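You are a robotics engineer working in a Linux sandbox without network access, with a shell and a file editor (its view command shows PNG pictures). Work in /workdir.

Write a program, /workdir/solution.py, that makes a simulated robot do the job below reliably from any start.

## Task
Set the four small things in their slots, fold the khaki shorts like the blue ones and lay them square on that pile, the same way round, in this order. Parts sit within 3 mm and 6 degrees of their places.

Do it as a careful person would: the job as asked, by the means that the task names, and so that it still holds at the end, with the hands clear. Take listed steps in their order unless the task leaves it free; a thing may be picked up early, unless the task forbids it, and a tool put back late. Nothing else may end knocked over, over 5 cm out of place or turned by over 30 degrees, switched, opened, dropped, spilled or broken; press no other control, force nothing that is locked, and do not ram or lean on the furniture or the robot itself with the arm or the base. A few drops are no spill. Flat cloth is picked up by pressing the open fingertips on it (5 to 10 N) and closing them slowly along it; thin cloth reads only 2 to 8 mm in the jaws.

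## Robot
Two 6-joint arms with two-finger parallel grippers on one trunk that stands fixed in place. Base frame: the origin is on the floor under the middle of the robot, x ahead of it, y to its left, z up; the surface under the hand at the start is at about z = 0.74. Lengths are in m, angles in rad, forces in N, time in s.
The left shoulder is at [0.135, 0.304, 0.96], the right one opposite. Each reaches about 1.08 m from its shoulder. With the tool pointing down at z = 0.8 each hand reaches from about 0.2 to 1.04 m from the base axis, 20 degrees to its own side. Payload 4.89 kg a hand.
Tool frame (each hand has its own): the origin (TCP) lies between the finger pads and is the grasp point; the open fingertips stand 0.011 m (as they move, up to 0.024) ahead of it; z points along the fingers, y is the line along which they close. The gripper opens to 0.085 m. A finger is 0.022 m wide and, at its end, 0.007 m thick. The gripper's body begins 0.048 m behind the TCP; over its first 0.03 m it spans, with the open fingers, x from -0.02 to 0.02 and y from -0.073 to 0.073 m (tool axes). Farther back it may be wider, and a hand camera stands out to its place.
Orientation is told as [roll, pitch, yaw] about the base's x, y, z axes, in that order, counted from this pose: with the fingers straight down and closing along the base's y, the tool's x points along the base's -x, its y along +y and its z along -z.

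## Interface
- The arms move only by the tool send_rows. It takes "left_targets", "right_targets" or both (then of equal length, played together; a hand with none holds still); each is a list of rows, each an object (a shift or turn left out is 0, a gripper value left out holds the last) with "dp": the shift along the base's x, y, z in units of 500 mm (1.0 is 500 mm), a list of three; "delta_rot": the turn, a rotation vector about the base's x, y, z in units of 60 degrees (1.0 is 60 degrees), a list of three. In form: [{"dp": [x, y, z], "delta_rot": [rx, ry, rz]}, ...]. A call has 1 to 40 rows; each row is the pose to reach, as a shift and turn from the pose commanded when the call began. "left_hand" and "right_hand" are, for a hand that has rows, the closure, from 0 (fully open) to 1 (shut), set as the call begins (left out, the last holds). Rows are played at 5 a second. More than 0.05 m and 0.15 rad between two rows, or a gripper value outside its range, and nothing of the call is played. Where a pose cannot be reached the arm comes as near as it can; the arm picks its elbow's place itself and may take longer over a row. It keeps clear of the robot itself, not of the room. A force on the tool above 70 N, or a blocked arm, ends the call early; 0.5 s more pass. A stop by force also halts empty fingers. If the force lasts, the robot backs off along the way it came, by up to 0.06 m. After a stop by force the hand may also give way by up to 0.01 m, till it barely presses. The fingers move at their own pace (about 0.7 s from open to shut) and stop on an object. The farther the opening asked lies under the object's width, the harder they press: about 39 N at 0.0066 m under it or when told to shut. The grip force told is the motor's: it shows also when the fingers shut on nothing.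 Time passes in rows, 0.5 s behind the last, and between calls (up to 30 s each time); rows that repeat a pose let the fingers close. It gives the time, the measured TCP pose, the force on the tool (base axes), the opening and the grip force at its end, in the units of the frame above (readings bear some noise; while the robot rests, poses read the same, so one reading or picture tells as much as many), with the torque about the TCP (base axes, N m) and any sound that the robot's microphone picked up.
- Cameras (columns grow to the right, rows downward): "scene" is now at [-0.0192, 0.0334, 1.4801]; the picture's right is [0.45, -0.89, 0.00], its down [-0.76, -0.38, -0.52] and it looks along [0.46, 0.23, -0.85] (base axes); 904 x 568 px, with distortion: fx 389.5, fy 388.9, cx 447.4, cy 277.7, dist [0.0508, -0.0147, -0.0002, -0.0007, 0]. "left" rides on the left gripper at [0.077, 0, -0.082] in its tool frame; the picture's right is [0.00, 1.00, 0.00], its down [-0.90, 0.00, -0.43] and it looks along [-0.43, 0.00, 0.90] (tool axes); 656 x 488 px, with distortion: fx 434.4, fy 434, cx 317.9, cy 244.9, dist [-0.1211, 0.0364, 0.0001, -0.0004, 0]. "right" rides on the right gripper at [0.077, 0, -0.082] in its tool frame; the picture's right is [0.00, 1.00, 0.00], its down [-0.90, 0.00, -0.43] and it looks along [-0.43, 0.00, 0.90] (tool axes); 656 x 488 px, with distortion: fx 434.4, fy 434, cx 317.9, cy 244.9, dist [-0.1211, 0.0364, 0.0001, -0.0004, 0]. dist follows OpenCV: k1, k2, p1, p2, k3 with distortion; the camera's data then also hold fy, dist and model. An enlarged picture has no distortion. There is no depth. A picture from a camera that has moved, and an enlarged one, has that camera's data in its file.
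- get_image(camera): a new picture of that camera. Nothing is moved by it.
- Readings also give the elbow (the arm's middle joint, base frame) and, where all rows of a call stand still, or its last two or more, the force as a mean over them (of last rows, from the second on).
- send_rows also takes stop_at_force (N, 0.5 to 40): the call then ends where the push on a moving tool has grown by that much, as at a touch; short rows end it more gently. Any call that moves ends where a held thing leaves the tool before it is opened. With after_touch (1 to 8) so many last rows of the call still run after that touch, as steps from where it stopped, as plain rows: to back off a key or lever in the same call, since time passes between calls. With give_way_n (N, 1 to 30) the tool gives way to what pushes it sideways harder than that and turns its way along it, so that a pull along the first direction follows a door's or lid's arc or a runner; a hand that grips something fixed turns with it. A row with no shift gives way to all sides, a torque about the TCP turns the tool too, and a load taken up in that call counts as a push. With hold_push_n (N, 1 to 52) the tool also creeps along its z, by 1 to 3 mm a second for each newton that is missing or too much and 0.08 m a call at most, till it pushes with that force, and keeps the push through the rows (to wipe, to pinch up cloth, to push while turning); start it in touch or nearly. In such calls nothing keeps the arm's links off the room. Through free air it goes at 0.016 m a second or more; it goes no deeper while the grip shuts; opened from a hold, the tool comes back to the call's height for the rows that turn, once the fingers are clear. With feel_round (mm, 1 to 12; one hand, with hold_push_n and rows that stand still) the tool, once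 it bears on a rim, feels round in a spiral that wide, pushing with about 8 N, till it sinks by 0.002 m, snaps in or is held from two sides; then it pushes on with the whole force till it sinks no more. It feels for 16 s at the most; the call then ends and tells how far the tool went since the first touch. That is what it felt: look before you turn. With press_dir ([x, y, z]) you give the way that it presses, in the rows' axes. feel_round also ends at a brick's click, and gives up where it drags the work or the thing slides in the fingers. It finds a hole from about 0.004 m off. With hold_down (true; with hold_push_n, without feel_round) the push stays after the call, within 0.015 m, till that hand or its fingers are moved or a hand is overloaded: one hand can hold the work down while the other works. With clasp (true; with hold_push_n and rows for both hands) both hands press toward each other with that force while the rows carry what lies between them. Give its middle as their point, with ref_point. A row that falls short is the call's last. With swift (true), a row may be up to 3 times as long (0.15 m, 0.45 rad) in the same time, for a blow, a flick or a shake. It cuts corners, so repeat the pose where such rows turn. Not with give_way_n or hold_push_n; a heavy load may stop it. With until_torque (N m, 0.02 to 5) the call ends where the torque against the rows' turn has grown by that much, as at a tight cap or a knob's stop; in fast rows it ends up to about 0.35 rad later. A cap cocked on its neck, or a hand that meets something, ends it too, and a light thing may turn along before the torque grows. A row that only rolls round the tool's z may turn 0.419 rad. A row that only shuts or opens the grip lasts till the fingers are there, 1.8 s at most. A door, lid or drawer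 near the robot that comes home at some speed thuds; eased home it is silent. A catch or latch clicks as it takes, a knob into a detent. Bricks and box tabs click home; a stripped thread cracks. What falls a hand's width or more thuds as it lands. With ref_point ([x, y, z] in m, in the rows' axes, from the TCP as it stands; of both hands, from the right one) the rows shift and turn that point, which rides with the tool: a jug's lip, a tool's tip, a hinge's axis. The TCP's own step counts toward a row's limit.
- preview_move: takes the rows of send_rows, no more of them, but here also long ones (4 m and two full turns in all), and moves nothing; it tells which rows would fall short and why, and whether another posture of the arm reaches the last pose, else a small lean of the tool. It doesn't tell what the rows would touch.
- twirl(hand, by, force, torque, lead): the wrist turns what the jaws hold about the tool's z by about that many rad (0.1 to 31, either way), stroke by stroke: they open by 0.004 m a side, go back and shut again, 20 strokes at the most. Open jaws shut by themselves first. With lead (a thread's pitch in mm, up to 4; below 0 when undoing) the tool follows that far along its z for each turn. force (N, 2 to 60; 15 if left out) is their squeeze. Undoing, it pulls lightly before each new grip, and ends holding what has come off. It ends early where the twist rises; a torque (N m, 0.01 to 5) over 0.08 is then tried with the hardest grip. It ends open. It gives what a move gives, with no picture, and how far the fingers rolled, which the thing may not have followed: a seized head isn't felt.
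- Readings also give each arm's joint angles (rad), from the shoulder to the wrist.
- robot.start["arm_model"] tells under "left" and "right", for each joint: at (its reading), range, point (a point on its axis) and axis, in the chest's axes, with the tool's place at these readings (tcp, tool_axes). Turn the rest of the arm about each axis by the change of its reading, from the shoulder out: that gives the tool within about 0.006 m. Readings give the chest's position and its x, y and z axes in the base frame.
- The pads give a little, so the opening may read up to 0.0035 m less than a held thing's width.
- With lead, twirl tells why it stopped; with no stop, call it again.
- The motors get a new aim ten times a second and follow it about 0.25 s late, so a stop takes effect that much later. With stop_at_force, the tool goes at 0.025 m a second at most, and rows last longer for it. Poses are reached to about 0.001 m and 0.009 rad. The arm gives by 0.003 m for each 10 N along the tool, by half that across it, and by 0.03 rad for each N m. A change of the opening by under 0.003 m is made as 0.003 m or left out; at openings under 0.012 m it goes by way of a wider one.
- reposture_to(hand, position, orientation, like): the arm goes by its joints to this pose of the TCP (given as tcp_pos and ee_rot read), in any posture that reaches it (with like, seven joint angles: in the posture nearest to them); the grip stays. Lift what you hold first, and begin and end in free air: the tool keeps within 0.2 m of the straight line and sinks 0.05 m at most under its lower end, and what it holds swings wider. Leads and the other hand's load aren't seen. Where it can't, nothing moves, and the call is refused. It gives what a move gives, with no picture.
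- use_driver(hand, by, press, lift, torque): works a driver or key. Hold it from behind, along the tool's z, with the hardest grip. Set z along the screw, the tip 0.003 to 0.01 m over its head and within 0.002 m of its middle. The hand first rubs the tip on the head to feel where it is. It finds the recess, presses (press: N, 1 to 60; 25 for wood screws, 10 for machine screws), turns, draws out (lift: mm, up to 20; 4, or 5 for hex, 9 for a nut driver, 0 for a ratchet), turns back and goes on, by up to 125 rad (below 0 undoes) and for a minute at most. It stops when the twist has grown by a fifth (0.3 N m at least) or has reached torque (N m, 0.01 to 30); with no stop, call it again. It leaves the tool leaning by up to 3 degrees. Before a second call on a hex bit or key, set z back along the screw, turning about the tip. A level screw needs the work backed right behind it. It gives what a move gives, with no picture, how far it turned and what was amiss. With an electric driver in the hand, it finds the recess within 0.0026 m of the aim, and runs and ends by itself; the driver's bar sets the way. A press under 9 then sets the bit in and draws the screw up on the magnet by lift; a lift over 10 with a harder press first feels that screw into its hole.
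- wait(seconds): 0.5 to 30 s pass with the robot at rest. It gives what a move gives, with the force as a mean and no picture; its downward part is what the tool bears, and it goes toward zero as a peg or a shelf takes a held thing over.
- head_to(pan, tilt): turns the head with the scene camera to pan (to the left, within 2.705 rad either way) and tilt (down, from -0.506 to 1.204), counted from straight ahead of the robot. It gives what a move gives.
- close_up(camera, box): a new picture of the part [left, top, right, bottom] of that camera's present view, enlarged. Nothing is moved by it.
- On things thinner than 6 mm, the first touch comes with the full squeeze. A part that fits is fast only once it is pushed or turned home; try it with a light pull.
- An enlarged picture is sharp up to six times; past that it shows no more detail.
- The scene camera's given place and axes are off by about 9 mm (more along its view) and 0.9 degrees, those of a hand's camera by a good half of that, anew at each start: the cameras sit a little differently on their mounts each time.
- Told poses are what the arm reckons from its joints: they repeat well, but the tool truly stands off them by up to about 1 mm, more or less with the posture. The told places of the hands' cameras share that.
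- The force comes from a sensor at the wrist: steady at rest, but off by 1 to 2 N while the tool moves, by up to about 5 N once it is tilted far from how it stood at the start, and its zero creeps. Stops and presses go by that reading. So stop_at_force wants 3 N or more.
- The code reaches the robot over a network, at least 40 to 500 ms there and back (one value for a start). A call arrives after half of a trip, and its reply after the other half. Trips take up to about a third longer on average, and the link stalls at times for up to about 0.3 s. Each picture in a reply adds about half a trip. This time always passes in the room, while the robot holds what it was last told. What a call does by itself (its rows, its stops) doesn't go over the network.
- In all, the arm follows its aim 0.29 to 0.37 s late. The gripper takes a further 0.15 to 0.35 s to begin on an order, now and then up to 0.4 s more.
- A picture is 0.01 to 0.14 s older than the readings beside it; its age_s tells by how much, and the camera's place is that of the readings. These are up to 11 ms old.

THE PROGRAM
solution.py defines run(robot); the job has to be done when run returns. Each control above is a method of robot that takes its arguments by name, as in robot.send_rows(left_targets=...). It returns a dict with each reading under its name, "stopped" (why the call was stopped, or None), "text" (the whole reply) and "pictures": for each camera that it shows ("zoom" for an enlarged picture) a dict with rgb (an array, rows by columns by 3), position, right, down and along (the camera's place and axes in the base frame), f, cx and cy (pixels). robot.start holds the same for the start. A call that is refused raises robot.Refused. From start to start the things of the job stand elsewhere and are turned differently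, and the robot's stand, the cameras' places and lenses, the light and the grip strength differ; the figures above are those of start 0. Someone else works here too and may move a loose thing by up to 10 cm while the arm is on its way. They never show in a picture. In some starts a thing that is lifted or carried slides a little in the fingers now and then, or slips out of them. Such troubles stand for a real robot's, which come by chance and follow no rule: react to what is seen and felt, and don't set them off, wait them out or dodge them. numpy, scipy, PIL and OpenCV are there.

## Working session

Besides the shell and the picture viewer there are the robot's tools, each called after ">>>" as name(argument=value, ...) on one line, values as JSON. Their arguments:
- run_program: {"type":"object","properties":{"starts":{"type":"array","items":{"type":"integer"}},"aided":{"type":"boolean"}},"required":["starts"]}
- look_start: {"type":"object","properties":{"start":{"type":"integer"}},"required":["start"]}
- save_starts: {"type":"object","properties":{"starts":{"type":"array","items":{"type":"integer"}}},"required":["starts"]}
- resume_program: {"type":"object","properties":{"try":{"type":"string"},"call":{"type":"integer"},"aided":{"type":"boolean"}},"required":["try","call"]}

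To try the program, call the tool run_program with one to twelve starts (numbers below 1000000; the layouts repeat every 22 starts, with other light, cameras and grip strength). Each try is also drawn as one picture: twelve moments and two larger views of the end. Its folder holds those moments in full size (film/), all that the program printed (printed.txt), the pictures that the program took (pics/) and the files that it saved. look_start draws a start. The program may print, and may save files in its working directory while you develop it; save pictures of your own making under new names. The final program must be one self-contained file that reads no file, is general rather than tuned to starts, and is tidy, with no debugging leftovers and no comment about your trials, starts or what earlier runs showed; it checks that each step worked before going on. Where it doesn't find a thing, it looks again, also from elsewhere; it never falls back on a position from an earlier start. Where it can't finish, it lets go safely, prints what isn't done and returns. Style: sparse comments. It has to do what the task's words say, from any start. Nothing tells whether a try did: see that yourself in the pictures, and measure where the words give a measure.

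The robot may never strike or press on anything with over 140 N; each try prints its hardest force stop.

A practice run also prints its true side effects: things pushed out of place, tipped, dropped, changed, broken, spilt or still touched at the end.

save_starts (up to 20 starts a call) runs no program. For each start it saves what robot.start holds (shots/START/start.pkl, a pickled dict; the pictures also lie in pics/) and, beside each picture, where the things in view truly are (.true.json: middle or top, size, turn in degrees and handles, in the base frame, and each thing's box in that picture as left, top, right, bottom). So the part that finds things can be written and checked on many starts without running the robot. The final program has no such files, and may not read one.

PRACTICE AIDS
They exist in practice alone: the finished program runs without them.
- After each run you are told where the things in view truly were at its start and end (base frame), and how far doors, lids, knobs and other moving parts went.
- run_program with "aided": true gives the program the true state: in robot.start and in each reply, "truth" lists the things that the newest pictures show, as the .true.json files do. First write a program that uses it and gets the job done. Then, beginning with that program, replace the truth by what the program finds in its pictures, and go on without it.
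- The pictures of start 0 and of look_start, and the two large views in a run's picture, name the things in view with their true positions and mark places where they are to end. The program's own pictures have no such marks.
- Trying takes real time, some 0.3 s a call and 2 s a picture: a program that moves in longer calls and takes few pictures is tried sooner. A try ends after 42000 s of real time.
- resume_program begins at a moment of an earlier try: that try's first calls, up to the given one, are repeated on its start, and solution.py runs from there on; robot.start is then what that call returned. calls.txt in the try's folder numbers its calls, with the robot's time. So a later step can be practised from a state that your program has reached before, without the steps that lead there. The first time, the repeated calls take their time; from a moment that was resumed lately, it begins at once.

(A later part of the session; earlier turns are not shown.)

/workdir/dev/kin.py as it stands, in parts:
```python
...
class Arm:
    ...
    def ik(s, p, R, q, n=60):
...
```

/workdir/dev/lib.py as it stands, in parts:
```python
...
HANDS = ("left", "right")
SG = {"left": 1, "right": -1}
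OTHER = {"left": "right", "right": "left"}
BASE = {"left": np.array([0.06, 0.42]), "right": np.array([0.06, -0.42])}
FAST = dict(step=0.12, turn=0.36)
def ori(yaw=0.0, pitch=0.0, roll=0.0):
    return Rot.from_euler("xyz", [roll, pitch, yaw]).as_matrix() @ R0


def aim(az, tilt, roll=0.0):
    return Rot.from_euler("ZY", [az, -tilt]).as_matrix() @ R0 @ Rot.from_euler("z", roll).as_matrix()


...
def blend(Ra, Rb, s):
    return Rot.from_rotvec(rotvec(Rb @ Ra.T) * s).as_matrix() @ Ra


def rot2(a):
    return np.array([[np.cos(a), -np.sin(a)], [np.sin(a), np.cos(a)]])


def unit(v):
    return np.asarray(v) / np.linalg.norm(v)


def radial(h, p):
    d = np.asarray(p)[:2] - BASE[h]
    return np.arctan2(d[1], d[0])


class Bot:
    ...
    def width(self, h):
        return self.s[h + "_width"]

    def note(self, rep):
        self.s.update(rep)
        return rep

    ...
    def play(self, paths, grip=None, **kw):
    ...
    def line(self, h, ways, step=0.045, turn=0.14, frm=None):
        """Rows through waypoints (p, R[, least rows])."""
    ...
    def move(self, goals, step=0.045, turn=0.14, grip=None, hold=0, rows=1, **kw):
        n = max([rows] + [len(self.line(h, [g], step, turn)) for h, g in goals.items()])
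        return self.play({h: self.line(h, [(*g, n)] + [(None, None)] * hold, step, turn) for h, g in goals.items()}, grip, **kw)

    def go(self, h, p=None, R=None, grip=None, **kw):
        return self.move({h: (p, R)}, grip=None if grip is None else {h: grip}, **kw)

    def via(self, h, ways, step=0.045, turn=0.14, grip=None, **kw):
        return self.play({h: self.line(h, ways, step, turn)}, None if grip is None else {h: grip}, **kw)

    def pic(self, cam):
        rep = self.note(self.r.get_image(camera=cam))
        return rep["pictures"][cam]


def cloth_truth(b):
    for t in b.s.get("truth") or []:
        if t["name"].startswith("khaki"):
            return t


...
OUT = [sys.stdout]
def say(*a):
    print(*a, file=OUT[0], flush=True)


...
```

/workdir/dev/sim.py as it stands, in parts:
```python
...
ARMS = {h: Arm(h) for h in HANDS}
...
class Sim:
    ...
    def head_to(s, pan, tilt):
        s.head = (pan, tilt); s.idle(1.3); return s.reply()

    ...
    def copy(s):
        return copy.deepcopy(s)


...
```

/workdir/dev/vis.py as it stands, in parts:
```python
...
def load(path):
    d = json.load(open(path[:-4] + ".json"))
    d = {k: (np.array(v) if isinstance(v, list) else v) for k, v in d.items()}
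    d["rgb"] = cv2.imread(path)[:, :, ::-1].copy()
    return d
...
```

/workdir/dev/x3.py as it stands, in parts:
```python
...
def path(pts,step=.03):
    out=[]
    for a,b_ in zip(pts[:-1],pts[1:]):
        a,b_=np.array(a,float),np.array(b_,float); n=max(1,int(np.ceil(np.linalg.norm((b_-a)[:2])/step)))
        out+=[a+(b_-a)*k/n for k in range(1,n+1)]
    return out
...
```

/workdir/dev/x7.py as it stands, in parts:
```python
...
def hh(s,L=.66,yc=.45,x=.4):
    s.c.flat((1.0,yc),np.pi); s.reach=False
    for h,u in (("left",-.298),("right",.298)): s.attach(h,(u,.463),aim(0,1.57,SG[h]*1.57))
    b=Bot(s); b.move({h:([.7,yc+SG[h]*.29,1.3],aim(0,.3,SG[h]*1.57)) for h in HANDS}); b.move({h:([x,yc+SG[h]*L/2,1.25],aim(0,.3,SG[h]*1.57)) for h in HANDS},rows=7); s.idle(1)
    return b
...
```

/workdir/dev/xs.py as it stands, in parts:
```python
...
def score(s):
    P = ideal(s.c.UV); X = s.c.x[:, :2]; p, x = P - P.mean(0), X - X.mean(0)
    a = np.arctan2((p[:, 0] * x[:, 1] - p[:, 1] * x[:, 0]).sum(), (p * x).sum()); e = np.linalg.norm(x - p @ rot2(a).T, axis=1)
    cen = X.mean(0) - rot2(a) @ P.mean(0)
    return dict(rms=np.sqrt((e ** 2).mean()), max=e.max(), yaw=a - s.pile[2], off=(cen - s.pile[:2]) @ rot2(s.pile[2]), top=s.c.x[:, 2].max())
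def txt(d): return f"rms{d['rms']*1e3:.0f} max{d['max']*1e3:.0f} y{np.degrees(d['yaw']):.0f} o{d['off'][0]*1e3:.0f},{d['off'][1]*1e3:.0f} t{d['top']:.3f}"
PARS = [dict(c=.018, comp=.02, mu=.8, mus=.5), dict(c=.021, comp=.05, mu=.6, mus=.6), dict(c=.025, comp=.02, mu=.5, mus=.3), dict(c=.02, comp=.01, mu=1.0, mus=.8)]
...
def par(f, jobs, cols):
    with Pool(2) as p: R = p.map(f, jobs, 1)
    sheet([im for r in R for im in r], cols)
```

View /workdir/start0/pics/000_scene.png

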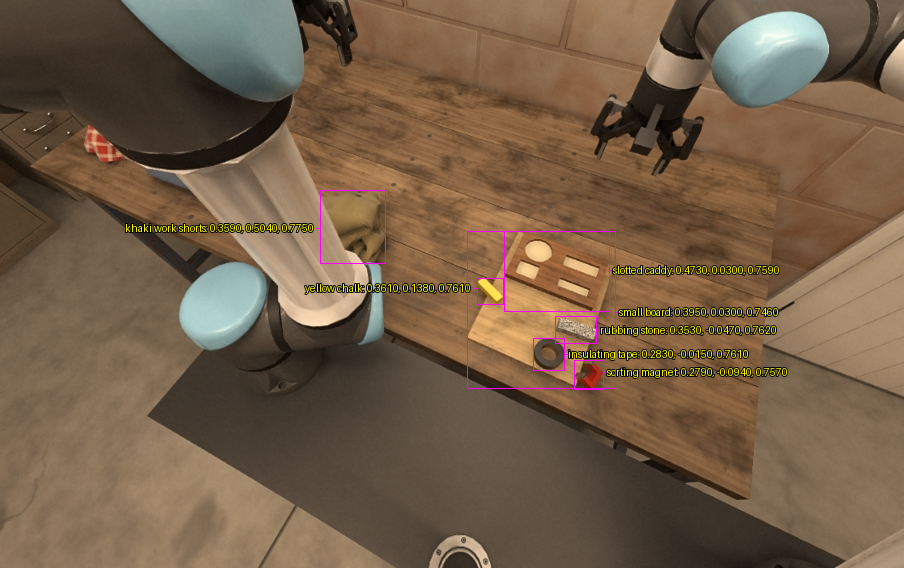

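```bash
cd /workdir && cat dev/kin.py && cat > /tmp/r.py <<'E'
import sys; sys.path.insert(0,'/workdir/dev')
from lib import *
from kin import Arm
A=Arm('left')
az=.55
for z in (.78,.82,.9,1.0,1.1,1.25,1.4):
    row=[]
    for tilt in (0,.35,.6,.8,1.0,1.2,1.4,1.57,1.8):
        best=0
        for daz in (0,-.3,.3,-.6):
            q=A.at.copy(); r=.7
            for k in range(3): q,e=A.ik(np.array([*(BASE['left']+r*rot2(az)[:,0]),z]),aim(az+daz,tilt),q)
            while True:
                q2,e=A.ik(np.array([*(BASE['left']+(r+.005)*rot2(az)[:,0]),z]),aim(az+daz,tilt),q)
                if e>.001: break
                q=q2; r+=.005
            if r>best: best,bd=r,daz
        row.append(f"{best:.3f}({bd})")
    print(z,*row)
E
python3 /tmp/r.py; grep -h -i -o "{[^{]*pile[^}]*}" runs/006_start17/printed.txt | head -3; ls runs/006_start17 runs/006_start17/pics
```

```text
import numpy as np, pickle
from scipy.spatial.transform import Rotation as Rot
AM = pickle.load(open("/workdir/shots/0/start.pkl", "rb"))["arm_model"]
CH = np.array([0, 0, 0.96])
IDX = [0, 1, 3, 4, 5, 6]

def rod(a, t):
    K = np.array([[0, -a[2], a[1]], [a[2], 0, -a[0]], [-a[1], a[0], 0]])
    return np.eye(3) + np.sin(t) * K + (1 - np.cos(t)) * K @ K

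class Arm:
    def __init__(s, h, am=AM):
        m = am[h]
        s.at = np.array(m["at"])[IDX]; s.rng = np.array(m["range"])[IDX]
        s.pt = np.array(m["point"])[IDX] + CH; s.ax = np.array(m["axis"])[IDX]
        s.ax /= np.linalg.norm(s.ax, axis=1)[:, None]
        s.tcp = np.array(m["tcp"]) + CH; s.R = np.array(m["tool_axes"]).T
    def fk(s, q):
        R, t = np.eye(3), np.zeros(3); P, A = [], []
        for i in range(6):
            P.append(R @ s.pt[i] + t); A.append(R @ s.ax[i])
            Q = rod(s.ax[i], q[i] - s.at[i])
            t = t + R @ (s.pt[i] - Q @ s.pt[i]); R = R @ Q
        return R @ s.tcp + t, R @ s.R, np.array(P), np.array(A)
    def ik(s, p, R, q, n=60):
        q = np.array(q, float)
        for _ in range(n):
            x, Q, P, A = s.fk(q)
            e = np.r_[p - x, 0.3 * Rot.from_matrix(R @ Q.T).as_rotvec()]
            if np.linalg.norm(e) < 1e-4: break
            J = np.vstack([np.cross(A, x - P).T, 0.3 * A.T])
            d = J.T @ np.linalg.solve(J @ J.T + 1e-4 * np.eye(6), e)
            q = np.clip(q + d * min(1, 0.3 / np.abs(d).max()), s.rng[:, 0], s.rng[:, 1])
        return q, np.linalg.norm(e)
0.78 0.920(0) 1.000(0) 1.045(0) 1.065(0) 1.070(0) 1.065(0) 1.045(0) 1.020(0) 0.700(0)
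0.82 0.920(0) 1.000(0) 1.045(0) 1.065(0) 1.075(0) 1.075(0) 1.055(0) 1.030(0) 0.970(0.3)
0.9 0.905(0) 0.990(0) 1.040(0) 1.065(0) 1.085(0) 1.085(0) 1.070(0) 1.050(0) 1.010(0)
1.0 0.875(0) 0.970(0) 1.025(0) 1.055(0) 1.080(0) 1.085(0) 1.080(0) 1.065(0) 1.030(0)
1.1 0.830(0) 0.930(0) 0.995(0) 1.035(0) 1.060(0) 1.075(0) 1.075(0) 1.065(0) 1.040(0)
1.25 0.730(0) 0.845(0) 0.920(0) 0.970(0) 1.010(0) 1.035(0) 1.045(0) 1.045(0) 1.025(0)
1.4 0.700(0) 0.705(0) 0.800(0) 0.870(0) 0.925(0) 0.965(0) 0.985(0) 0.995(0) 0.985(0)
runs/006_start17:
calls.txt
film
film.png
out.json
pics
printed.txt
solution.py

runs/006_start17/pics:
000_left.json
000_left.png
000_right.json
000_right.png
000_scene.json
000_scene.png
002_left.json
002_left.png
003_right.json
003_right.png
```

```bash
cd /workdir && head -c 2500 runs/006_start17/printed.txt; echo; python3 -c "
import json
d=json.load(open('runs/006_start17/out.json')); print(d.keys()); print(str(d)[:3000])"
```

```text
12 20 [([0.572, 0.93, 0.764], -88.0), ([0.564, 0.928, 0.748], -91.0)] 0.495 0.08

dict_keys(['truth', 't0', 't1'])
{'truth': [{'name': 'sorting magnet', 'centre': [0.392, -0.061, 0.756], 'size': [0.04, 0.033, 0.02], 'yaw': -3.0, 'tilt': 90, 'foot_top_z': [0.74, 0.773]}, {'name': 'yellow chalk', 'centre': [0.461, 0.172, 0.761], 'size': [0.06, 0.018, 0.018], 'yaw': -94.0, 'tilt': 0, 'foot_top_z': [0.752, 0.77]}, {'name': 'insulating tape', 'centre': [0.444, 0.079, 0.761], 'size': [0.056, 0.056, 0.019], 'yaw': 126.0, 'tilt': 0, 'foot_top_z': [0.752, 0.771]}, {'name': 'rubbing stone', 'centre': [0.352, 0.164, 0.762], 'size': [0.07, 0.025, 0.02], 'yaw': -18.0, 'tilt': 0, 'foot_top_z': [0.752, 0.772]}, {'name': 'khaki work shorts', 'centre': [0.461, 0.596, 0.775], 'corners': [[0.337, 0.57, 0.758], [0.415, 0.465, 0.752], [0.584, 0.543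, 0.75], [0.506, 0.703, 0.75]], 'top_z': 0.868, 'own_corners': [[0.413, 0.61, 0.741], [0.42, 0.489, 0.741], [0.529, 0.48, 0.744], [0.553, 0.628, 0.743]], 'lies_open': 0.17, 'neck': [0.482, 0.524, 0.741]}, {'name': 'slotted caddy', 'centre': [0.573, 0.08, 0.759], 'size': [0.19, 0.124, 0.015], 'yaw': -90.0, 'tilt': 0, 'foot_top_z': [0.752, 0.767]}, {'name': 'small board', 'centre': [0.495, 0.08, 0.746], 'size': [0.22, 0.29, 0.012], 'yaw': -90.0, 'tilt': 0, 'foot_top_z': [0.74, 0.752]}, {'name': 'folded work shorts', 'centre': [0.572, 0.93, 0.764], 'size': [0.317, 0.278, 0.016], 'yaw': -88.0, 'tilt': 0, 'foot_top_z': [0.756, 0.772]}, {'name': 'folded work shorts', 'centre': [0.564, 0.928, 0.748], 'size': [0.317, 0.278, 0.016], 'yaw': -91.0, 'tilt': 0, 'foot_top_z': [0.737, 0.758]}], 't0': 1798430012.1079874, 't1': 1798430020.2272651}
```

View /workdir/runs/006_start17/pics/002_left.png

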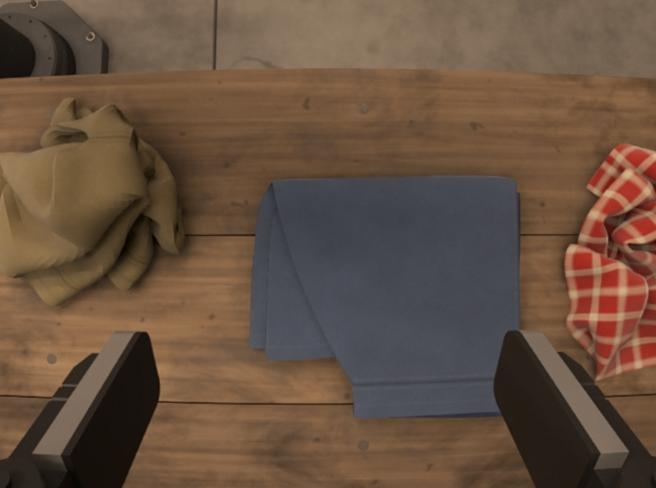

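```bash
cd /workdir && for s in 0 22 53 66; do grep -E "^\[" runs/008_start$s/printed.txt | cut -c1-170; echo; done | head -60; cat dev/x2.py; sed -n 1,60p dev/cloth.py | grep -n -A6 "def half_width"
```

```text
[5.3|15] above | L [0.3588, 0.4836, 0.92] [-0.3, 0.0, 0.4] 0.0852 R [0.499, -0.3001, 1.0999] [1.2, 1.3, 2.0] 0.0852 
[10.4|460] shut | L [0.3593, 0.4845, 0.8024] [-1.1, 1.3, 8.2] 0.0168 R [0.4994, -0.3003, 1.1001] [1.1, 1.1, 1.8] 0.0852 
[14.7|738] hang1 | L [0.5795, -0.0005, 1.4503] [3.2, 2.3, 0.4] 0.0149 R [0.4995, -0.3001, 1.1001] [1.0, 0.9, 1.8] 0.0852 
[21.9|1091] took | L [0.5799, -0.0001, 1.4499] [3.1, 2.2, 0.4] 0.0149 R [0.6043, -0.1046, 1.1909] [1.4, 0.8, 2.2] 0.0031 
[25.5|1291] swapped | L [0.5797, 0.124, 1.3357] [2.8, 1.7, 1.3] 0.0149 R [0.5797, -0.0646, 1.5039] [1.0, 1.0, 0.9] 0.0031 
[29.5|1437] released | L [0.5295, 0.2738, 1.3562] [3.0, 2.1, 2.8] 0.0852 R [0.5795, -0.0306, 1.7201] [1.7, 1.6, -0.1] 0.0031 
[32.3|1504] hang2 | L [0.47, 0.2502, 1.0502] [5.0, 3.6, 3.6] 0.0852 R [0.5804, -0.0302, 1.7193] [1.3, 1.7, -0.3] 0.0031 
[42.1|1718] took | L [0.6357, 0.0461, 1.0667] [5.0, 3.3, 3.8] 0.0029 R [0.5798, -0.0306, 1.7195] [1.3, 0.8, -0.6] 0.0031 
[45.9|1803] spread 0.6497392257282105 | L [0.5999, 0.4248, 1.2999] [1.6, -0.6, 1.3] 0.0031 R [0.5999, -0.2248, 1.301] [0.1, 3.7, -0.9] 0.0031 
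[48.5|1874] far | L [0.7991, 0.774, 1.2518] [0.9, -1.2, 3.1] 0.0029 R [0.7984, 0.1252, 1.2512] [0.1, 2.7, -0.9] 0.0031 
[55.8|2072] laid | L [0.3499, 0.7745, 0.8015] [2.4, -0.9, 4.0] 0.0041 R [0.3497, 0.1251, 0.802] [1.1, 0.4, 2.7] 0.0031 
[59.9|2175] clear | L [0.5497, 0.55, 1.2492] [-0.5, -0.5, -1.1] 0.0852 R [0.45, -0.0002, 1.15] [-0.4, 0.0, -0.2] 0.0847 
[64.9|2223] touch 3 0.3 | L [0.5767, 0.3271, 0.7633] [-0.1, 0.0, 3.0] 0.0595 R [0.45, -0.0003, 1.1499] [-0.4, 0.2, -0.1] 0.0847 stopped in row 1 (left hand): the force on
[67.0|2269] press | L [0.577, 0.3272, 0.7629] [-0.8, -0.2, 4.9] 0.0595 R [0.4499, -0.0003, 1.1499] [-0.3, 0.2, -0.2] 0.0847 
[71.4|2388] pinch | L [0.5764, 0.3273, 0.7681] [0.1, 0.2, 5.8] 0.0036 R [0.4499, -0.0004, 1.1499] [-0.2, 0.2, -0.1] 0.0847 
[73.7|2434] lift | L [0.5755, 0.3272, 0.9522] [-0.2, -0.1, -2.2] 0.0031 R [0.45, -0.0002, 1.1498] [0.1, 0.2, 0.0] 0.0847 

[5.5|16] above | L [0.3586, 0.4839, 0.92] [-0.1, 0.6, 0.0] 0.0851 R [0.4997, -0.2999, 1.0999] [0.3, 1.5, 0.0] 0.0851 
[10.7|357] shut | L [0.359, 0.4841, 0.8202] [-0.4, 1.0, 1.4] 0.0099 R [0.4998, -0.3002, 1.0999] [0.4, 1.2, -0.3] 0.0851 
[15.2|566] hang1 | L [0.5791, -0.0003, 1.4499] [1.1, 0.4, -4.0] 0.0091 R [0.5001, -0.3, 1.0999] [0.7, 1.5, -0.9] 0.0851 
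[24.4|941] took | L [0.5798, -0.0003, 1.45] [1.9, -0.2, -3.6] 0.0091 R [0.6527, -0.0219, 1.1323] [0.5, 1.5, -1.5] 0.0048 
[27.9|1096] swapped | L [0.5797, 0.1404, 1.3224] [1.6, 0.2, -1.8] 0.0091 R [0.5803, -0.0807, 1.5173] [0.7, 1.6, -2.7] 0.0056 
[32.6|1232] released | L [0.5303, 0.2895, 1.3417] [1.9, 0.0, -1.1] 0.0851 R [0.5802, -0.0303, 1.7194] [0.6, 0.9, -3.8] 0.0024 
[35.2|1305] hang2 | L [0.4693, 0.2499, 1.0503] [5.0, -0.8, -0.8] 0.0851 R [0.5804, -0.0298, 1.7194] [0.7, 1.8, -4.2] 0.0024 
[44.6|1533] took | L [0.5331, -0.0139, 1.0708] [4.4, -1.5, -1.5] 0.0032 R [0.5802, -0.0303, 1.7194] [0.7, 1.7, -4.4] 0.0024 
[48.1|1616] spread 0.6408791453690044 | L [0.6002, 0.4199, 1.2991] [1.8, -0.7, -3.3] 0.0032 R [0.5998, -0.2202, 1.3012] [0.4, 1.5, -2.6] 0.0024 
[50.8|1673] far | L [0.8, 0.7707, 1.2489] [2.0, 0.3, -3.6] 0.0032 R [0.8002, 0.1306, 1.2496] [0.2, 2.1, -2.3] 0.0024 
[57.5|1858] laid | L [0.2997, 0.7702, 0.7998] [1.1, -0.3, -0.3] 0.0032 R [0.3, 0.1299, 0.8008] [-0.5, 1.1, -0.3] 0.0024 
[61.2|1941] clear | L [0.5497, 0.5493, 1.2493] [0.1, -0.3, 0.3] 0.0851 R [0.4496, -0.0005, 1.1495] [0.0, -0.5, -0.6] 0.0848 
[66.0|1986] touch 1 0.0 | L [0.6897, 0.5644, 0.7534] [-0.3, 0.9, 3.3] 0.0851 R [0.4497, -0.0004, 1.1496] [-0.5, -0.7, -0.6] 0.0848 stopped in row 1 (left hand): the force
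[67.9|2027] press | L [0.6897, 0.5644, 0.7531] [-1.2, 0.4, 7.2] 0.0856 R [0.4495, -0.0006, 1.1497] [-1.0, -0.6, -0.6] 0.0848 
[72.3|2163] pinch | L [0.6901, 0.5646, 0.7662] [0.6, 1.3, 7.8] 0.0083 R [0.4495, -0.0006, 1.1497] [-0.9, -0.4, -0.5] 0.0848 
[74.4|2219] lift | L [0.6887, 0.5639, 0.9457] [-0.6, 0.3, -1.5] 0.008 R [0.4497, -0.0004, 1.1496] [-0.6, -0.5, -0.6] 0.0848 

[5.0|14] above | L [0.4991, 0.2997, 1.0998] [-3.4, -2.3, 1.0] 0.0853 R [0.3219, -0.1297, 0.9199] [-0.3, 0.2, 0.7] 0.0853 
[8.9|270] shut | L [0.4996, 0.3002, 1.1] [-3.3, -2.3, 0.7] 0.0853 R [0.3218, -0.1295, 0.8357] [-0.7, 0.2, 0.7] 0.0048 
[13.3|480] hang1 | L [0.4996, 0.3001, 1.1] [-3.3, -1.9, 0.4] 0.0853 R [0.58, 0.0003, 1.4492] [-0.9, -2.3, -2.6] 0.0048 
[20.9|722] took | L [0.6328, 0.0039, 1.0483] [-3.3, -1.7, 0.5] 0.0027 R [0.5799, -0.0002, 1.4493] [-1.5, -2.3, -2.5] 0.0048 
[24.2|847] swapped | L [0.5789, 0.1068, 1.5409] [-3.3, -4.2, -3.5] 0.0027 R [0.5793, -0.1662, 1.2991] [-0.7, -0.4, 2.2] 0.0051 
[29.0|1000] released | L [0.5801, 0.0303, 1.7197] [-3.6, -2.8, -2.2] 0.0027 R [0.5293, -0.3163, 1.3188] [-1.1, -3.0, 0.6] 0.0853 
[31.4|1060] hang2 | L [0.58, 0.0307, 1.72] [-3.3, -2.4, -2.3] 0.0027 R [0.4695, -0.2504, 1.0502] [0.4, -6.0, 1.7] 0.0853 
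[38.0|1233] took | L [0.5798, 0.03, 1.7205] [-3.3, -1.9, -2.2] 0.0027 R [0.5342, -0.0043, 1.0711] [-0.3, -6.4, 1.5] 0.0024 
[41.3|1335] spread 0.6415010939666891 | L [0.5999, 0.4212, 1.3011] [-0.1, -2.9, -0.3] 0.0024 R [0.5993, -0.2208, 1.3] [-2.5, -2.0, -0.4] 0.0024 
[44.4|1424] far | L [0.8, 0.8709, 1.2506] [-0.8, -4.1, -0.7] 0.0024 R [0.7818, 0.1902, 1.2529] [-1.9, -0.2, 0.3] 0.0024 
[50.7|1587] laid | L [0.3601, 0.872, 0.8021] [4.5, -0.2, 6.5] 0.0027 R [0.3591, 0.2291, 0.8013] [-0.1, 1.1, 1.6] 0.0024 
[55.4|1695] clear | L [0.5503, 0.6501, 1.2489] [-0.1, 1.1, -0.5] 0.0853 R [0.45, -0.0005, 1.1514] [-0.6, 0.0, 0.7] 0.0853 
[59.5|1732] touch 2 0.5 | L [0.7251, 0.4195, 0.7651] [-0.4, 0.3, 2.8] 0.0425 R [0.4498, -0.0003, 1.1513] [-0.9, -0.4, 0.1] 0.0853 stopped in row 1 (left hand): the force 
[61.2|1772] press | L [0.7252, 0.4196, 0.7646] [-1.5, 0.2, 7.1] 0.0428 R [0.4496, -0.0004, 1.1514] [-0.9, -0.3, 0.6] 0.0853 
[64.8|1883] pinch | L [0.7259, 0.4195, 0.7667] [-0.5, 0.5, 6.8] 0.0048 R [0.4496, -0.0004, 1.1514] [-0.9, -0.3, 0.3] 0.0853 
[66.7|1950] lift | L [0.725, 0.4194, 0.9492] [-0.4, 0.6, -1.5] 0.0048 R [0.4499, -0.0002, 1.1513] [-1.0, -0.8, 0.2] 0.0853 

[5.4|16] above | L [0.3589, 0.4833, 0.9204] [0.6, -0.2, 0.5] 0.0851 R [0.4992, -0.2997, 1.0999] [-2.0, -1.2, 2.4] 0.0851 
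[10.1|417] shut | L [0.3594, 0.484, 0.8025] [-0.4, 1.7, 7.9] 0.0171 R [0.4995, -0.2998, 1.1001] [-2.6, -1.8, 2.5] 0.0851 
[14.7|754] hang1 | L [0.5791, -0.0003, 1.4507] [-0.9, 0.1, -1.3] 0.0148 R [0.4994, -0.2997, 1.1002] [-2.3, -2.3, 2.4] 0.0851 
[22.1|1240] took | L [0.5803, -0.0005, 1.4501] [0.1, 0.0, -1.8] 0.0148 R [0.6224, -0.124, 1.1918] [-2.7, -2.4, 1.9] 0.0023 
[26.0|1491] swapped | L [0.5795, 0.1267, 1.3335] [0.0, 0.1, -0.2] 0.0148 R [0.5797, -0.0682, 1.507] [-2.9, -1.8, 0.6] 0.0023 
[30.3|1632] released | L [0.5294, 0.2771, 1.3533] [-0.1, 0.0, 0.9] 0.0851 R [0.5797, -0.0302, 1.7195] [-2.4, -1.7, -0.5] 0.0023 
[33.2|1692] hang2 | L [0.4691, 0.2494, 1.05] [-0.2, 0.3, 2.1] 0.0851 R [0.5796, -0.0302, 1.7204] [-2.6, -1.6, -0.1] 0.0023 
[41.4|1869] took | L [0.6024, 0.0177, 1.0392] [-0.1, 1.1, 1.6] 0.0019 R [0.5792, -0.03, 1.7196] [-2.4, -2.0, -0.4] 0.0023 
[45.4|1985] spread 0.6730605899767753 | L [0.6005, 0.4362, 1.2998] [0.4, -2.1, -1.0] 0.0019 R [0.5995, -0.2364, 1.3007] [-2.3, 1.9, 0.6] 0.0023 
from xs import *
def f(job):
    P,kind=job
    s=Sim(17,reach=False,**P); px,py,_=s.pile; pack(s,(.6,.5),0); ims=[s.view(span=.5,size=260,label=txt(score(s)))]
    s.attach("left",[(u,.27) for u in (-.135,.135)],aim(0,1.2,1.57),r=.02); b=Bot(s); p=b.pos["left"].copy()
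    R={"down":aim(0,0,1.57),"flat":aim(0,1.2,1.57)}[kind] if kind=="flat" else Rot.from_euler("y",1.3).as_matrix()@aim(0,1.2,1.57)
    b.go("left",p+[.15,0,.33],R,step=.03); b.go("left",[px+.15,py+.017,1.08],step=.03); s.idle(1)
    ims+=[s.view(el=.1,span=.5,size=260),s.view(el=.1,az=-1.57,span=.5,size=260)]
    s.record(.1)
    b.play({"left":[(np.array([px+.17-.29*k/20,py+.017,1.06-.275*k/20]),R if kind=="flat" else Rot.from_euler("y",1.3*(1-k/20)).as_matrix()@aim(0,1.2,1.57)) for k in range(21)]})
    ims+=s.frames(4,el=.7,az=-2.2,span=.5,size=260)[1:3]
    away(b); ims+=[s.view(span=.5,size=260,label=txt(score(s)))]
    return ims
par(f,[(P,k) for k in ("flat","down") for P in PARS[:3]],6)
```

```bash
cd /workdir && grep -n "def half_width" -A4 dev/cloth.py; grep -h "cloth" runs/008_start22/printed.txt | tail -3; python3 -c "
import json
for s in (0,22,53,66):
    d=json.load(open(f'runs/008_start{s}/out.json')); print([t for t in d['truth'] if t['name'].startswith('khaki')])
"; cat runs/008_start22/calls.txt | head -20
```

```text
121:def half_width(v):
122-    return np.interp(v, [0, 0.04, 0.10, 0.16, 0.22, 0.27, 0.33, 0.475], [0.187, 0.187, 0.216, 0.243, 0.264, 0.277, 0.289, 0.31])
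123-
124-
125-def mesh(nu=9, n1=11, n2=7):
   cloth {'centre': [0.801, 0.494, 1.101], 'top_z': 1.272, 'own_corners': [[0.788, 0.117, 1.261], [0.813, 0.589, 0.79], [0.819, 0.782, 1.23], [0.772, 0.522, 0.99]], 'lies_open': 0.16, 'neck': [0.813, 0.654, 1.121]}
   cloth {'centre': [0.415, 0.489, 0.749], 'top_z': 0.781, 'own_corners': [[0.283, 0.123, 0.763], [0.733, 0.576, 0.756], [0.308, 0.781, 0.777], [0.493, 0.518, 0.741]], 'lies_open': 0.61, 'neck': [0.388, 0.647, 0.742]}
   cloth {'centre': [0.447, 0.486, 0.772], 'top_z': 0.966, 'own_corners': [[0.281, 0.13, 0.759], [0.714, 0.556, 0.96], [0.402, 0.754, 0.797], [0.493, 0.518, 0.742]], 'lies_open': 0.52, 'neck': [0.395, 0.647, 0.742]}
1 1.6 s head_to
2 5.5 s send_rows
3 7.0 s send_rows
4 10.7 s send_rows
5 12.4 s send_rows
6 15.2 s send_rows
7 15.4 s get_image
8 16.9 s send_rows
9 17.1 s get_image
10 18.6 s send_rows
11 24.4 s send_rows
12 24.6 s get_image
13 27.9 s send_rows
14 28.1 s get_image
15 30.9 s send_rows
16 32.6 s send_rows
17 32.7 s get_image
18 35.2 s send_rows
19 35.4 s get_image
20 35.6 s get_imageTraceback (most recent call last):
  File "<string>", line 4, in <module>
    d=json.load(open(f'runs/008_start{s}/out.json')); print([t for t in d['truth'] if t['name'].startswith('khaki')])
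                ~~~~^^^^^^^^^^^^^^^^^^^^^^^^^^^^^^^
FileNotFoundError: [Errno 2] No such file or directory: 'runs/008_start0/out.json'
```

```bash
cd /workdir && cat > dev/exp9.py <<'E'
import os
from lib import *
import lib
TABLE = 0.74
# start: turn, F16 inset, F16 v, double pinch variants, crease tilt, swing
VAR = {66: (1, .02, .09, "ac", .25, 0), 88: (0, .03, .09, "ac", .6, 0), 110: (0, .02, .07, "ca", .25, 1), 132: (1, .03, .11, "da", .6, 1),
       6: (1, .03, .09, "ba", .25, 0), 17: (0, .02, .11, "da", .6, 0), 14: (1, .02, .09, "ac", .25, 1), 9: (1, .025, .07, "ca", .6, 0), 21: (0, .025, .09, "ba", .25, 0),
       5: (1, .02, .09, "ac", .25, 1), 12: (1, .03, .09, "ad", .6, 1), 15: (0, .025, .09, "ac", .4, 1)}


def half_width(v):
    return np.interp(v, [0, 0.04, 0.10, 0.16, 0.22, 0.27, 0.33, 0.475], [0.187, 0.187, 0.216, 0.243, 0.264, 0.277, 0.289, 0.31])


def see(b, *cams):
    t = None
    for cam in cams:
        b.pic(cam); t = cloth_truth(b) or t
    if t is None:
        b.pic("scene"); t = cloth_truth(b)
    say("   cloth", cams, {k: t[k] for k in t if k != "name"})
    return np.array(t["own_corners"]), t


def level(h, p, roll=0.0, tilt=1.57):
    return (np.array(p, float), aim(-SG[h] * 0.7, tilt, SG[h] * roll))


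def view(h, p, height=0.5):
    """Pose from which the hand camera looks at p from above."""
    az = radial(h, p); r = np.linalg.norm(np.asarray(p)[:2] - BASE[h])
    lean = np.clip((r - 0.55) / height * 0.8, 0, 0.7)
    R = aim(az, lean - 0.44)
    d = np.array([np.cos(az) * np.sin(lean), np.sin(az) * np.sin(lean), -np.cos(lean)])
    return np.array([p[0], p[1], TABLE]) - height * d - R @ [0.077, 0, -0.082], R


def take(b, h, bite=0.025):
    for k in range(4):
        C, t = see(b, "scene"); c = C[C[:, 2].argmin()]
        R = level(h, c)[1]
        b.go(h, c + [0, 0, bite] - 0.12 * R[:, 2], R, grip=0, **FAST)
        C, t = see(b, h, "scene"); C2, t = see(b, h); i = C2[:, 2].argmin(); c = (C[i] + C2[i]) / 2
        p = c + [0, 0, bite] + 0.003 * R[:, 2]
        b.go(h, p, rows=3)
        b.go(h, p + [0, 0, 0.0005], grip=1, rows=4); log(b, "took", i)
        if b.width(h) > 0.01:
            b.go(h); log(b, "settled")
        if b.width(h) > 0.001:
            return i
    raise RuntimeError("no tip")


def swap(b, A, B):
    pa, pb = b.pos[A].copy(), b.pos[B].copy()
    d0 = np.linalg.norm(pa - pb); d = min(0.42, 0.9 * d0)
    m0, m1 = (pa + pb) / 2, np.array([0.58, 0.0, 1.70 - d / 2])
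    Ra, Rb0, Rb1 = b.rot[A], b.rot[B], level(B, pb, 1.57)[1]
    P = {A: [], B: []}; n = 14
    for k in range(1, n + 1):
        s = k / n
        v = (d0 + (d - d0) * min(1, 2 * s)) / 2 * np.array([0, SG[A] * np.sin(2.9 * s), np.cos(2.9 * s)]) + (1 - s) * ((pa - pb) / 2 - [0, 0, d0 / 2])
        m = m0 + (m1 - m0) * s
        P[A].append((m + v, blend(Ra, level(A, pa, 0, 0.9)[1], s))); P[B].append((m - v, blend(Rb0, Rb1, s)))
    b.play(P); log(b, "swapped")
    R = b.rot[A]
    b.via(A, [(None, None, 4), (b.pos[A] - 0.14 * R[:, 2] + [0, 0.05 * SG[A], 0], None, 4), level(A, [0.45, 0.2 * SG[A], 1.06]) + (5,)], grip=0, **FAST); log(b, "released")


def spread(b, A, B, L, mid):
    """B above, A below."""
    pa, pb = b.pos[A].copy(), b.pos[B].copy(); L0 = np.linalg.norm(pa - pb)
    m0 = (pa + pb) / 2; Q0 = dict(b.rot); P = {A: [], B: []}; n = 14
    for k in range(1, n + 1):
        s = k / n
        v = (L0 + (L - L0) * min(1, 3 * s) - 0.03 * np.sin(np.pi * s)) / 2 * np.array([0, SG[A] * np.sin(1.57 * s), -np.cos(1.57 * s)]) + (1 - s) * ((pa - pb) / 2 - [0, 0, -L0 / 2])
        m = m0 + (np.array(mid) - m0) * s
        for h, sg in ((A, 1), (B, -1)):
            P[h].append((m + sg * v, blend(Q0[h], aim(0, 0.6, SG[h] * 1.57), s)))
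    b.play(P); log(b, "spread", L0)


def pinch(b, h, p, z, R, w, press=7, slide=None):
    g = 1 - w / 0.085
    b.go(h, [*p, z + 0.05], R, grip=g, **FAST)
    b.pic(h)
    b.play({h: [(np.array([*p, z + 0.035]), R), (np.array([*p, z + 0.005]), R)]}, stop_at_force=4); log(b, "touch")
    if slide is not None:
        b.go(h, b.pos[h] + [*slide, 0], rows=5, hold_push_n=4, press_dir=[0, 0, -1]); log(b, "slid")
    b.pic(h)
    b.go(h, grip=1, hold=3, hold_push_n=press, press_dir=[0, 0, -1]); log(b, "pinch")
    b.pic(h)


def let_go(b, h, back=0.08):
    b.via(h, [(b.pos[h] + [0, 0, 0.001], None, 4), (b.pos[h] - back * b.rot[h][:, 2], None, 3)], grip=0.5)


def lay(b, edge, yc, L):
    x0 = max(0.36, edge)
    pose = lambda h, x, z, t, dy=L / 2: ([x, yc + SG[h] * dy, z], aim(0, t, SG[h] * 1.57))
    b.move({h: pose(h, x0, 1.21, 0.4) for h in HANDS}, rows=14); log(b, "lay start")
    C, t = see(b, "scene")
    z = TABLE + np.clip(1.21 - C[:, 2].min(), 0.37, 0.46)
    far = min(edge + 0.64, 0.06 + np.sqrt(1.04 ** 2 - (yc - L / 2 + 0.42) ** 2))
    ways = [(x0 + 0.04, z + 0.01, 0.4), (x0 + 0.17, z - 0.05, 0.6), (far, 1.01 if far < edge + 0.45 else 0.94, 1.0), (far + 0.01, 0.82, 0.8, L / 2 - 0.04)]
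    P = {h: [] for h in HANDS}; last = {h: None for h in HANDS}
    for w in ways:
        n = max(len(b.line(h, [pose(h, *w)], 0.04, frm=last[h])) for h in HANDS)
        for h in HANDS:
            P[h] += b.line(h, [pose(h, *w) + (n,)], 0.04, frm=last[h]); last[h] = P[h][-1]
    b.play(P); log(b, "laid")
    b.play({h: b.line(h, [(b.pos[h] + [0, 0, 0.001], None, 4), (b.pos[h] + [0, 0.04 * SG[h], 0.12], None, 3)]) for h in HANDS}, {h: 0.3 for h in HANDS})
    b.move({"left": view("left", [far - 0.27, yc]), "right": ([0.42, -0.1, 1.08], aim(1.3, 1.57))}, grip={h: 0 for h in HANDS}, **FAST); log(b, "clear")


def waist(C):
    W = C[2:, :2]; a, z = W[np.argsort(-W[:, 1])]
    u = unit(z - a)
    return a, z, u, np.array([-u[1], u[0]])


def fold(b, turn, inset, vg):
    C, t = see(b, "scene", "left")
    a, z, u, v = waist(C); c = (a + z) / 2; yaw = np.arctan2(v[1], v[0])
    say("waistband", np.linalg.norm(z - a), yaw)
    if turn:
        a, z, u = z, a, -u
    r = half_width(vg) - 0.187 - inset
    p, q = a - r * u + vg * v, z + (r - 0.02) * u + vg * v
    sg = -1 if turn else 1
    lean = 0.3 if np.linalg.norm(p - BASE["left"]) > 0.88 else 0
    R = lambda t: Rot.from_rotvec(np.r_[v, 0] * t * sg).as_matrix() @ aim(yaw, lean)
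    pinch(b, "left", p, TABLE, R(0), 0.04)
    m, r = (p + q) / 2, np.linalg.norm(q - p) / 2
    b.via("left", [([*(m - r * np.cos(t) * u), 0.769 + 0.6 * r * np.sin(t) + 0.012 * t / np.pi], R(0.4 * t / np.pi), 2) for t in np.linspace(0, np.pi, 9)[1:]]); log(b, "folded")
    let_go(b, "left")
    b.go("left", *view("left", c + 0.17 * v + 0.1 * u, 0.45), grip=0, **FAST)
    return u, v


def lift_doubled(b, kinds, u, v):
    for k, kind in enumerate(kinds):
        C, t = see(b, "left", "scene")
        c = np.array(t["neck"][:2]); W = C[2:, :2]
        say("doubled: W offsets", np.round((W - c) @ np.c_[u, v], 3).tolist())
        u = unit(W.mean(0) - c); n = np.array([-u[1], u[0]]); v = n * np.sign(n @ v); yaw = np.arctan2(v[1], v[0])
        ug = 0.11 - 0.02 * k; ev = (W - c) @ v * ug / 0.187
        e = c + ug * u; roll = -1.57
        if kind == "a":
            pinch(b, "left", e + (ev.min() - 0.006 + 0.0225 - 0.003) * v, TABLE, aim(yaw, 0.15, roll), 0.045, 8)
        if kind == "b":
            pinch(b, "left", e + (ev.max() + 0.01 + 0.02) * v, TABLE, aim(yaw, 0, roll), 0.04, 10)
        if kind == "c":
            pinch(b, "left", e + (ev.max() + 0.017) * v, TABLE, aim(yaw, 0, 0), 0.05, 10)
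        if kind == "d":
            pinch(b, "left", e + (ev.min() - 0.012) * v, TABLE - 0.005, aim(yaw, 0.7, roll), 0.035, 6, 0.03 * v)
        p0, Q = b.pos["left"].copy(), b.rot["left"]
        b.go("left", p0 + [*(0.04 * v), 0.2]); log(b, "lifted", kind)
        C, t = see(b, "left", "scene")
        if b.width("left") > 0.001 and C[2:, 2].min() > 0.83 or k == len(kinds) - 1:
            return ug, yaw
        b.via("left", [(p0 + [*(-0.01 * v), 0.015], None)]); let_go(b, "left")
        b.go("left", *view("left", c + 0.17 * v + 0.1 * u, 0.45), grip=0, **FAST)


def lean_for(p):
    r = np.linalg.norm(p[:2] - BASE["left"]) + 1.9 * max(0, p[2] - 0.85) ** 2 * 0.55
    return np.interp(r, [0.8, 0.88, 0.96, 1.01, 1.06], [0, 0.3, 0.6, 0.9, 1.2])


def leaned(p, Q):
    az = radial("left", p)
    return Rot.from_rotvec(lean_for(p) * np.array([np.sin(az), -np.cos(az), 0])).as_matrix() @ Q


def s_lay(b, cen, yaw, top, ug, Q0, spin):
    """Q0: the hand as it gripped, with the body towards +x."""
    at = lambda x, h: np.array([*(cen + rot2(yaw) @ [x, 0.1525 - ug]), top + h])
    Q = lambda a, t=0: Rot.from_euler("ZYZ", [yaw, t, a]).as_matrix() @ Q0
    p = b.pos["left"]; mid = np.array([0.55, 0.5 * p[1] + 0.5 * at(0, 0)[1] - 0.1, 1.31])
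    b.via("left", [([0.5 * p[0] + 0.3, p[1], 1.31], leaned(np.array([0.5 * p[0] + 0.3, p[1], 1.31]), Q(0))), (mid, leaned(mid, Q(spin / 2)), 7), (mid, leaned(mid, Q(spin)), 7)], turn=0.22); log(b, "hang")
    see(b, "right", "scene")
    b.go("left", at(0.19, 0.53), leaned(at(0.19, 0.53), Q(spin)), rows=14, hold=4); log(b, "over pile")
    see(b, "scene")
    pts = [(0.145, 0.48, 0), (0.04, 0.44, 0), (-0.08, 0.385, 0), (-0.18, 0.32, -0.15), (-0.26, 0.26, -0.3)]
    b.via("left", [(at(x, h), leaned(at(x, h), Q(spin, t))) for x, h, t in pts], 0.035); log(b, "legs")
    see(b, "scene", "left")
    pts = [(-0.136, 0.26, 0), (-0.016, 0.22, 0.1), (0.074, 0.13, 0.2), (0.122, 0.045, 0.3)]
    b.via("left", [(at(x, h), leaned(at(x, h), Q(spin, t))) for x, h, t in pts], 0.035); log(b, "waist")
    b.pic("left")
    let_go(b, "left")
    b.go("left", *view("left", cen, 0.45), grip=0, **FAST); log(b, "pack", cen, yaw)
    return see(b, "scene", "left")


def carry(b, cen0, yaw0, top0, pile, pyaw, tilt, swing):
    C, t = see(b, "left")
    d = rot2(yaw0)[:, 0]; n = rot2(yaw0)[:, 1]
    K = np.array(t["corners"])[:, :2]; K = K[np.argsort(K @ d)[:2]]
    x = (C[:, :2] @ d).sum() / 4 - 0.473 / 2 + 0.008
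    say("crease", x, (K @ d).tolist())
    if abs((K @ d).mean() - x) < 0.025: x = (K @ d).mean()
    y = np.array(t["neck"][:2]) @ n - 0.13
    w = 0.06
    pinch(b, "left", (x - 0.008 + w / 2 * np.cos(tilt) - 0.02 * np.sin(tilt)) * d + y * n, top0, aim(yaw0, tilt, -1.57), w, 8)
    p = b.pos["left"] + [*(0.12 * d), 0.32]
    b.go("left", p, leaned(p, aim(yaw0, 0.3, -1.57)), step=0.035); log(b, "pack up")
    see(b, "right", "scene")
    at = lambda x, h: np.array([*(pile + rot2(pyaw) @ [x, 0.1525 - 0.13]), 0.772 + h])
    xm = 0.19
    while np.linalg.norm(at(xm, 0)[:2] - BASE["left"]) > 1.05: xm -= 0.005
    R = lambda p: leaned(p, aim(pyaw, 0.3, -1.57))
    if swing:
        xm = min(xm, 0.06); Rm = R(at(xm, 0.3))
        b.go("left", at(xm - 0.22, 0.33), Rm, rows=14, hold=6); see(b, "scene")
        pts = [(xm - 0.11, 0.33), (xm, 0.31), (xm, 0.22), (xm - 0.04, 0.14)]
        b.play({"left": [(at(*q), Rm) for q in pts]}); log(b, "swung", xm)
    else:
        b.go("left", at(xm, 0.32), R(at(xm, 0.32)), rows=14, hold=4); see(b, "scene")
        b.via("left", [(at(x, h), R(at(x, h))) for x, h in ((xm - 0.04, 0.27), (xm - 0.16, 0.19))], 0.035)
    see(b, "scene", "left")
    b.go("left", at(-0.125, 0.035), R(at(-0.125, 0.035)), step=0.03); log(b, "pack down")
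    let_go(b, "left")
    b.go("left", *view("left", pile, 0.45), grip=0, **FAST); log(b, "end")
    see(b, "scene", "left")


def rest(b, start, bx, by, pile, pyaw):
    turn, inset, vg, kinds, ctilt, swing = VAR[start]
    lay(b, bx - 0.185, by + 0.40, 0.62)
    u, v = fold(b, turn, inset, vg)
    ug, yaw = lift_doubled(b, kinds, u, v)
    Q0 = Rot.from_euler("z", -yaw).as_matrix() @ b.rot["left"]
    cen, cyaw, top = (pile, pyaw, 0.772) if bx < 0.6 else (np.array([bx - 0.185 + 0.18, by + 0.40]), 0.0, TABLE)
    if bx < 0.6 or bx < 0.8:
        cen = cen + [0.03 * (bx > 0.6), 0]
    b.note(b.r.head_to(pan=float(np.arctan2(cen[1], cen[0])), tilt=0.6))
    s_lay(b, cen, cyaw, top, ug, Q0, np.pi * turn)
    carry(b, cen, cyaw, top, pile, pyaw, ctilt, swing)


def run(robot):
    start = int(os.getcwd().split("start")[-1])
    lib.OUT[0] = open("log.txt", "w")
    b = Bot(robot)
    c = np.array(cloth_truth(b)["centre"])
    bx, by, _ = [t for t in robot.start["truth"] if t["name"] == "small board"][0]["centre"]
    A = "left" if c[1] > by else "right"; B = OTHER[A]
    b.note(robot.head_to(pan=0.0, tilt=0.35))
    b.go("left", *view("left", [bx + 0.05, by + 0.86], 0.45), **FAST); b.pic("left")
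    t = max((t for t in b.s["truth"] if t["name"].startswith("folded")), key=lambda t: t["centre"][2])
    pile, pyaw = np.array(t["centre"][:2]), np.radians(t["yaw"] + 90); say("pile", t)
    b.move({A: view(A, c, 0.4), B: level(B, [0.45, 0.3 * SG[B], 1.1])}, **FAST)
    C, t = see(b, A); c = np.array(t["centre"])
    R = ori(0)
    b.via(A, [([c[0], c[1] - 0.02 * SG[A], 0.92], R), ([c[0], c[1] - 0.02 * SG[A], 0.825], R, 3)], **FAST)
    b.go(A, b.pos[A] + [0, 0, 0.0005], grip=1, rows=4); log(b, "shut")
    b.via(A, [([c[0], c[1] - 0.03 * SG[A], 1.2], aim(0, 0.5), 7), level(A, [0.58, 0.0, 1.52], 0, 0.9) + (7,)], **FAST); log(b, "hang1")
    for k in range(3):
        held = take(b, B)
        if k and held < 2 and last < 2:
            break
        swap(b, A, B)
        A, B, last = B, A, held
    spread(b, B, A, 0.62, [0.52, 0.15, 1.3])
    see(b, "scene")
    b.note(robot.head_to(pan=0.6, tilt=0.6))
    rest(b, start, bx, by, pile, pyaw)
E
cat > dev/t9.py <<'E'
from xs import *
import exp9, lib, io
from x7 import hh
def f(start):
    lay=start%22; s=Sim(lay,**PARS[1]); 
    T=s.truth
    def truth():
        t=T(); x=s.c.x[:,:3]; t[0]["corners"]=[x[np.argmax(x[:,:2]@d)].tolist() for d in ([-1,.2],[-1,-.2],[1,1],[1,-1])]; return t
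    s.truth=truth
    b=hh(s,.62,.15,.52); s.reach=True
    for h,H in s.H.items():
        for k in range(5): H.q,_=ARMS[h].ik(H.p,H.R,H.q)
    ims=[]; lib.OUT[0]=open(f"/tmp/t9_{start}.txt","w")
    olog=lib.log
    def log(b,*a):
        olog(b,*a)
        if a[0] in ("clear","lifted","hang","pack","pack up","swung","end"): ims.append(s.view(span=.6,size=200,el=1.5699 if a[0] in ("clear","pack","end") else .5,az=np.pi if a[0] in ("clear","pack","end") else -2.2,label=f"{start} {a[0]}"+(txt(score(s))[-18:] if a[0] in ("pack","end") else "")))
    exp9.log=log
    exp9.rest(b,start,*s.board,np.array(s.pile[:2]),s.pile[2])
    print(start,round(s.t),s.short[:6],len(s.short))
    return (ims+[ims[0]*0]*8)[:8]
par(f,[int(a) for a in sys.argv[1:]],8)
E
cd dev && time python3 t9.py 66 110 14 17 5 12
```

```text
66 92 [(43.4, 'left', [0.55, 0.644, 1.31], np.float64(0.025)), (43.4, 'left', [0.55, 0.644, 1.31], np.float64(0.084)), (43.4, 'left', [0.55, 0.644, 1.31], np.float64(0.142)), (43.4, 'left', [0.55, 0.644, 1.31], np.float64(0.2)), (48.6, 'left', [0.55, 0.644, 1.31], np.float64(0.256)), (48.6, 'left', [0.55, 0.644, 1.31], np.float64(0.312))] 70
17 107 [(10.3, 'right', [0.919, 0.18, 0.91], np.float64(0.03)), (10.3, 'right', [0.921, 0.19, 0.88], np.float64(0.213)), (10.3, 'right', [0.924, 0.2, 0.85], np.float64(0.182)), (10.3, 'right', [0.926, 0.21, 0.82], np.float64(0.207)), (15.1, 'right', 'RAM', np.float64(-0.195)), (15.3, 'right', [0.926, 0.21, 0.82], np.float64(0.039))] 12
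110 90 [] 0
14 92 [(10.3, 'right', [0.791, 0.32, 0.94], np.float64(0.175)), (10.3, 'right', [0.793, 0.33, 0.91], np.float64(0.026)), (10.3, 'right', [0.796, 0.34, 0.88], np.float64(0.137)), (10.3, 'right', [0.798, 0.35, 0.85], np.float64(0.076)), (10.3, 'right', [0.801, 0.36, 0.82], np.float64(0.381)), (14.9, 'right', [0.801, 0.36, 0.82], np.float64(0.104))] 82multiprocessing.pool.RemoteTraceback: 
"""
Traceback (most recent call last):
  File "/workdir/dev/t9.py", line 19, in f
    exp9.rest(b,start,*s.board,np.array(s.pile[:2]),s.pile[2])
    ~~~~~~~~~^^^^^^^^^^^^^^^^^^^^^^^^^^^^^^^^^^^^^^^^^^^^^^^^^
  File "/workdir/dev/exp9.py", line 239, in rest
    s_lay(b, cen, cyaw, top, ug, Q0, np.pi * turn)
    ~~~~~^^^^^^^^^^^^^^^^^^^^^^^^^^^^^^^^^^^^^^^^^
  File "/workdir/dev/exp9.py", line 193, in s_lay
    b.go("left", *view("left", cen, 0.45), grip=0, **FAST); log(b, "pack", cen, yaw)
    ~~~~^^^^^^^^^^^^^^^^^^^^^^^^^^^^^^^^^^^^^^^^^^^^^^^^^^
  File "/workdir/dev/lib.py", line 122, in go
    return self.move({h: (p, R)}, grip=None if grip is None else {h: grip}, **kw)
           ~~~~~~~~~^^^^^^^^^^^^^^^^^^^^^^^^^^^^^^^^^^^^^^^^^^^^^^^^^^^^^^^^^^^^^
  File "/workdir/dev/lib.py", line 119, in move
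    return self.play({h: self.line(h, [(*g, n)] + [(None, None)] * hold, step, turn) for h, g in goals.items()}, grip, **kw)
           ~~~~~~~~~^^^^^^^^^^^^^^^^^^^^^^^^^^^^^^^^^^^^^^^^^^^^^^^^^^^^^^^^^^^^^^^^^^^^^^^^^^^^^^^^^^^^^^^^^^^^^^^^^^^^^^^^
  File "/workdir/dev/lib.py", line 94, in play
    rep = self.note(self.r.send_rows(**args, **kw))
                    ~~~~~~~~~~~~~~~~^^^^^^^^^^^^^^
  File "/workdir/dev/sim.py", line 140, in send_rows
    raise Refused(f"row {i} too long {np.linalg.norm(P[i + 1] - P[i]):.3f} {np.linalg.norm(rv):.3f}")
sim.Refused: row 0 too long 0.078 1.080
"""

The above exception was the direct cause of the following exception:

Traceback (most recent call last):
  File "/workdir/dev/t9.py", line 22, in <module>
    par(f,[int(a) for a in sys.argv[1:]],8)
    ~~~^^^^^^^^^^^^^^^^^^^^^^^^^^^^^^^^^^^^
  File "/workdir/dev/xs.py", line 30, in par
    with Pool(2) as p: R = p.map(f, jobs, 1)
                           ~~~~~^^^^^^^^^^^^
sim.Refused: row 0 too long 0.078 1.080

real	0m51.387s
user	1m37.340s
sys	0m0.980s
```

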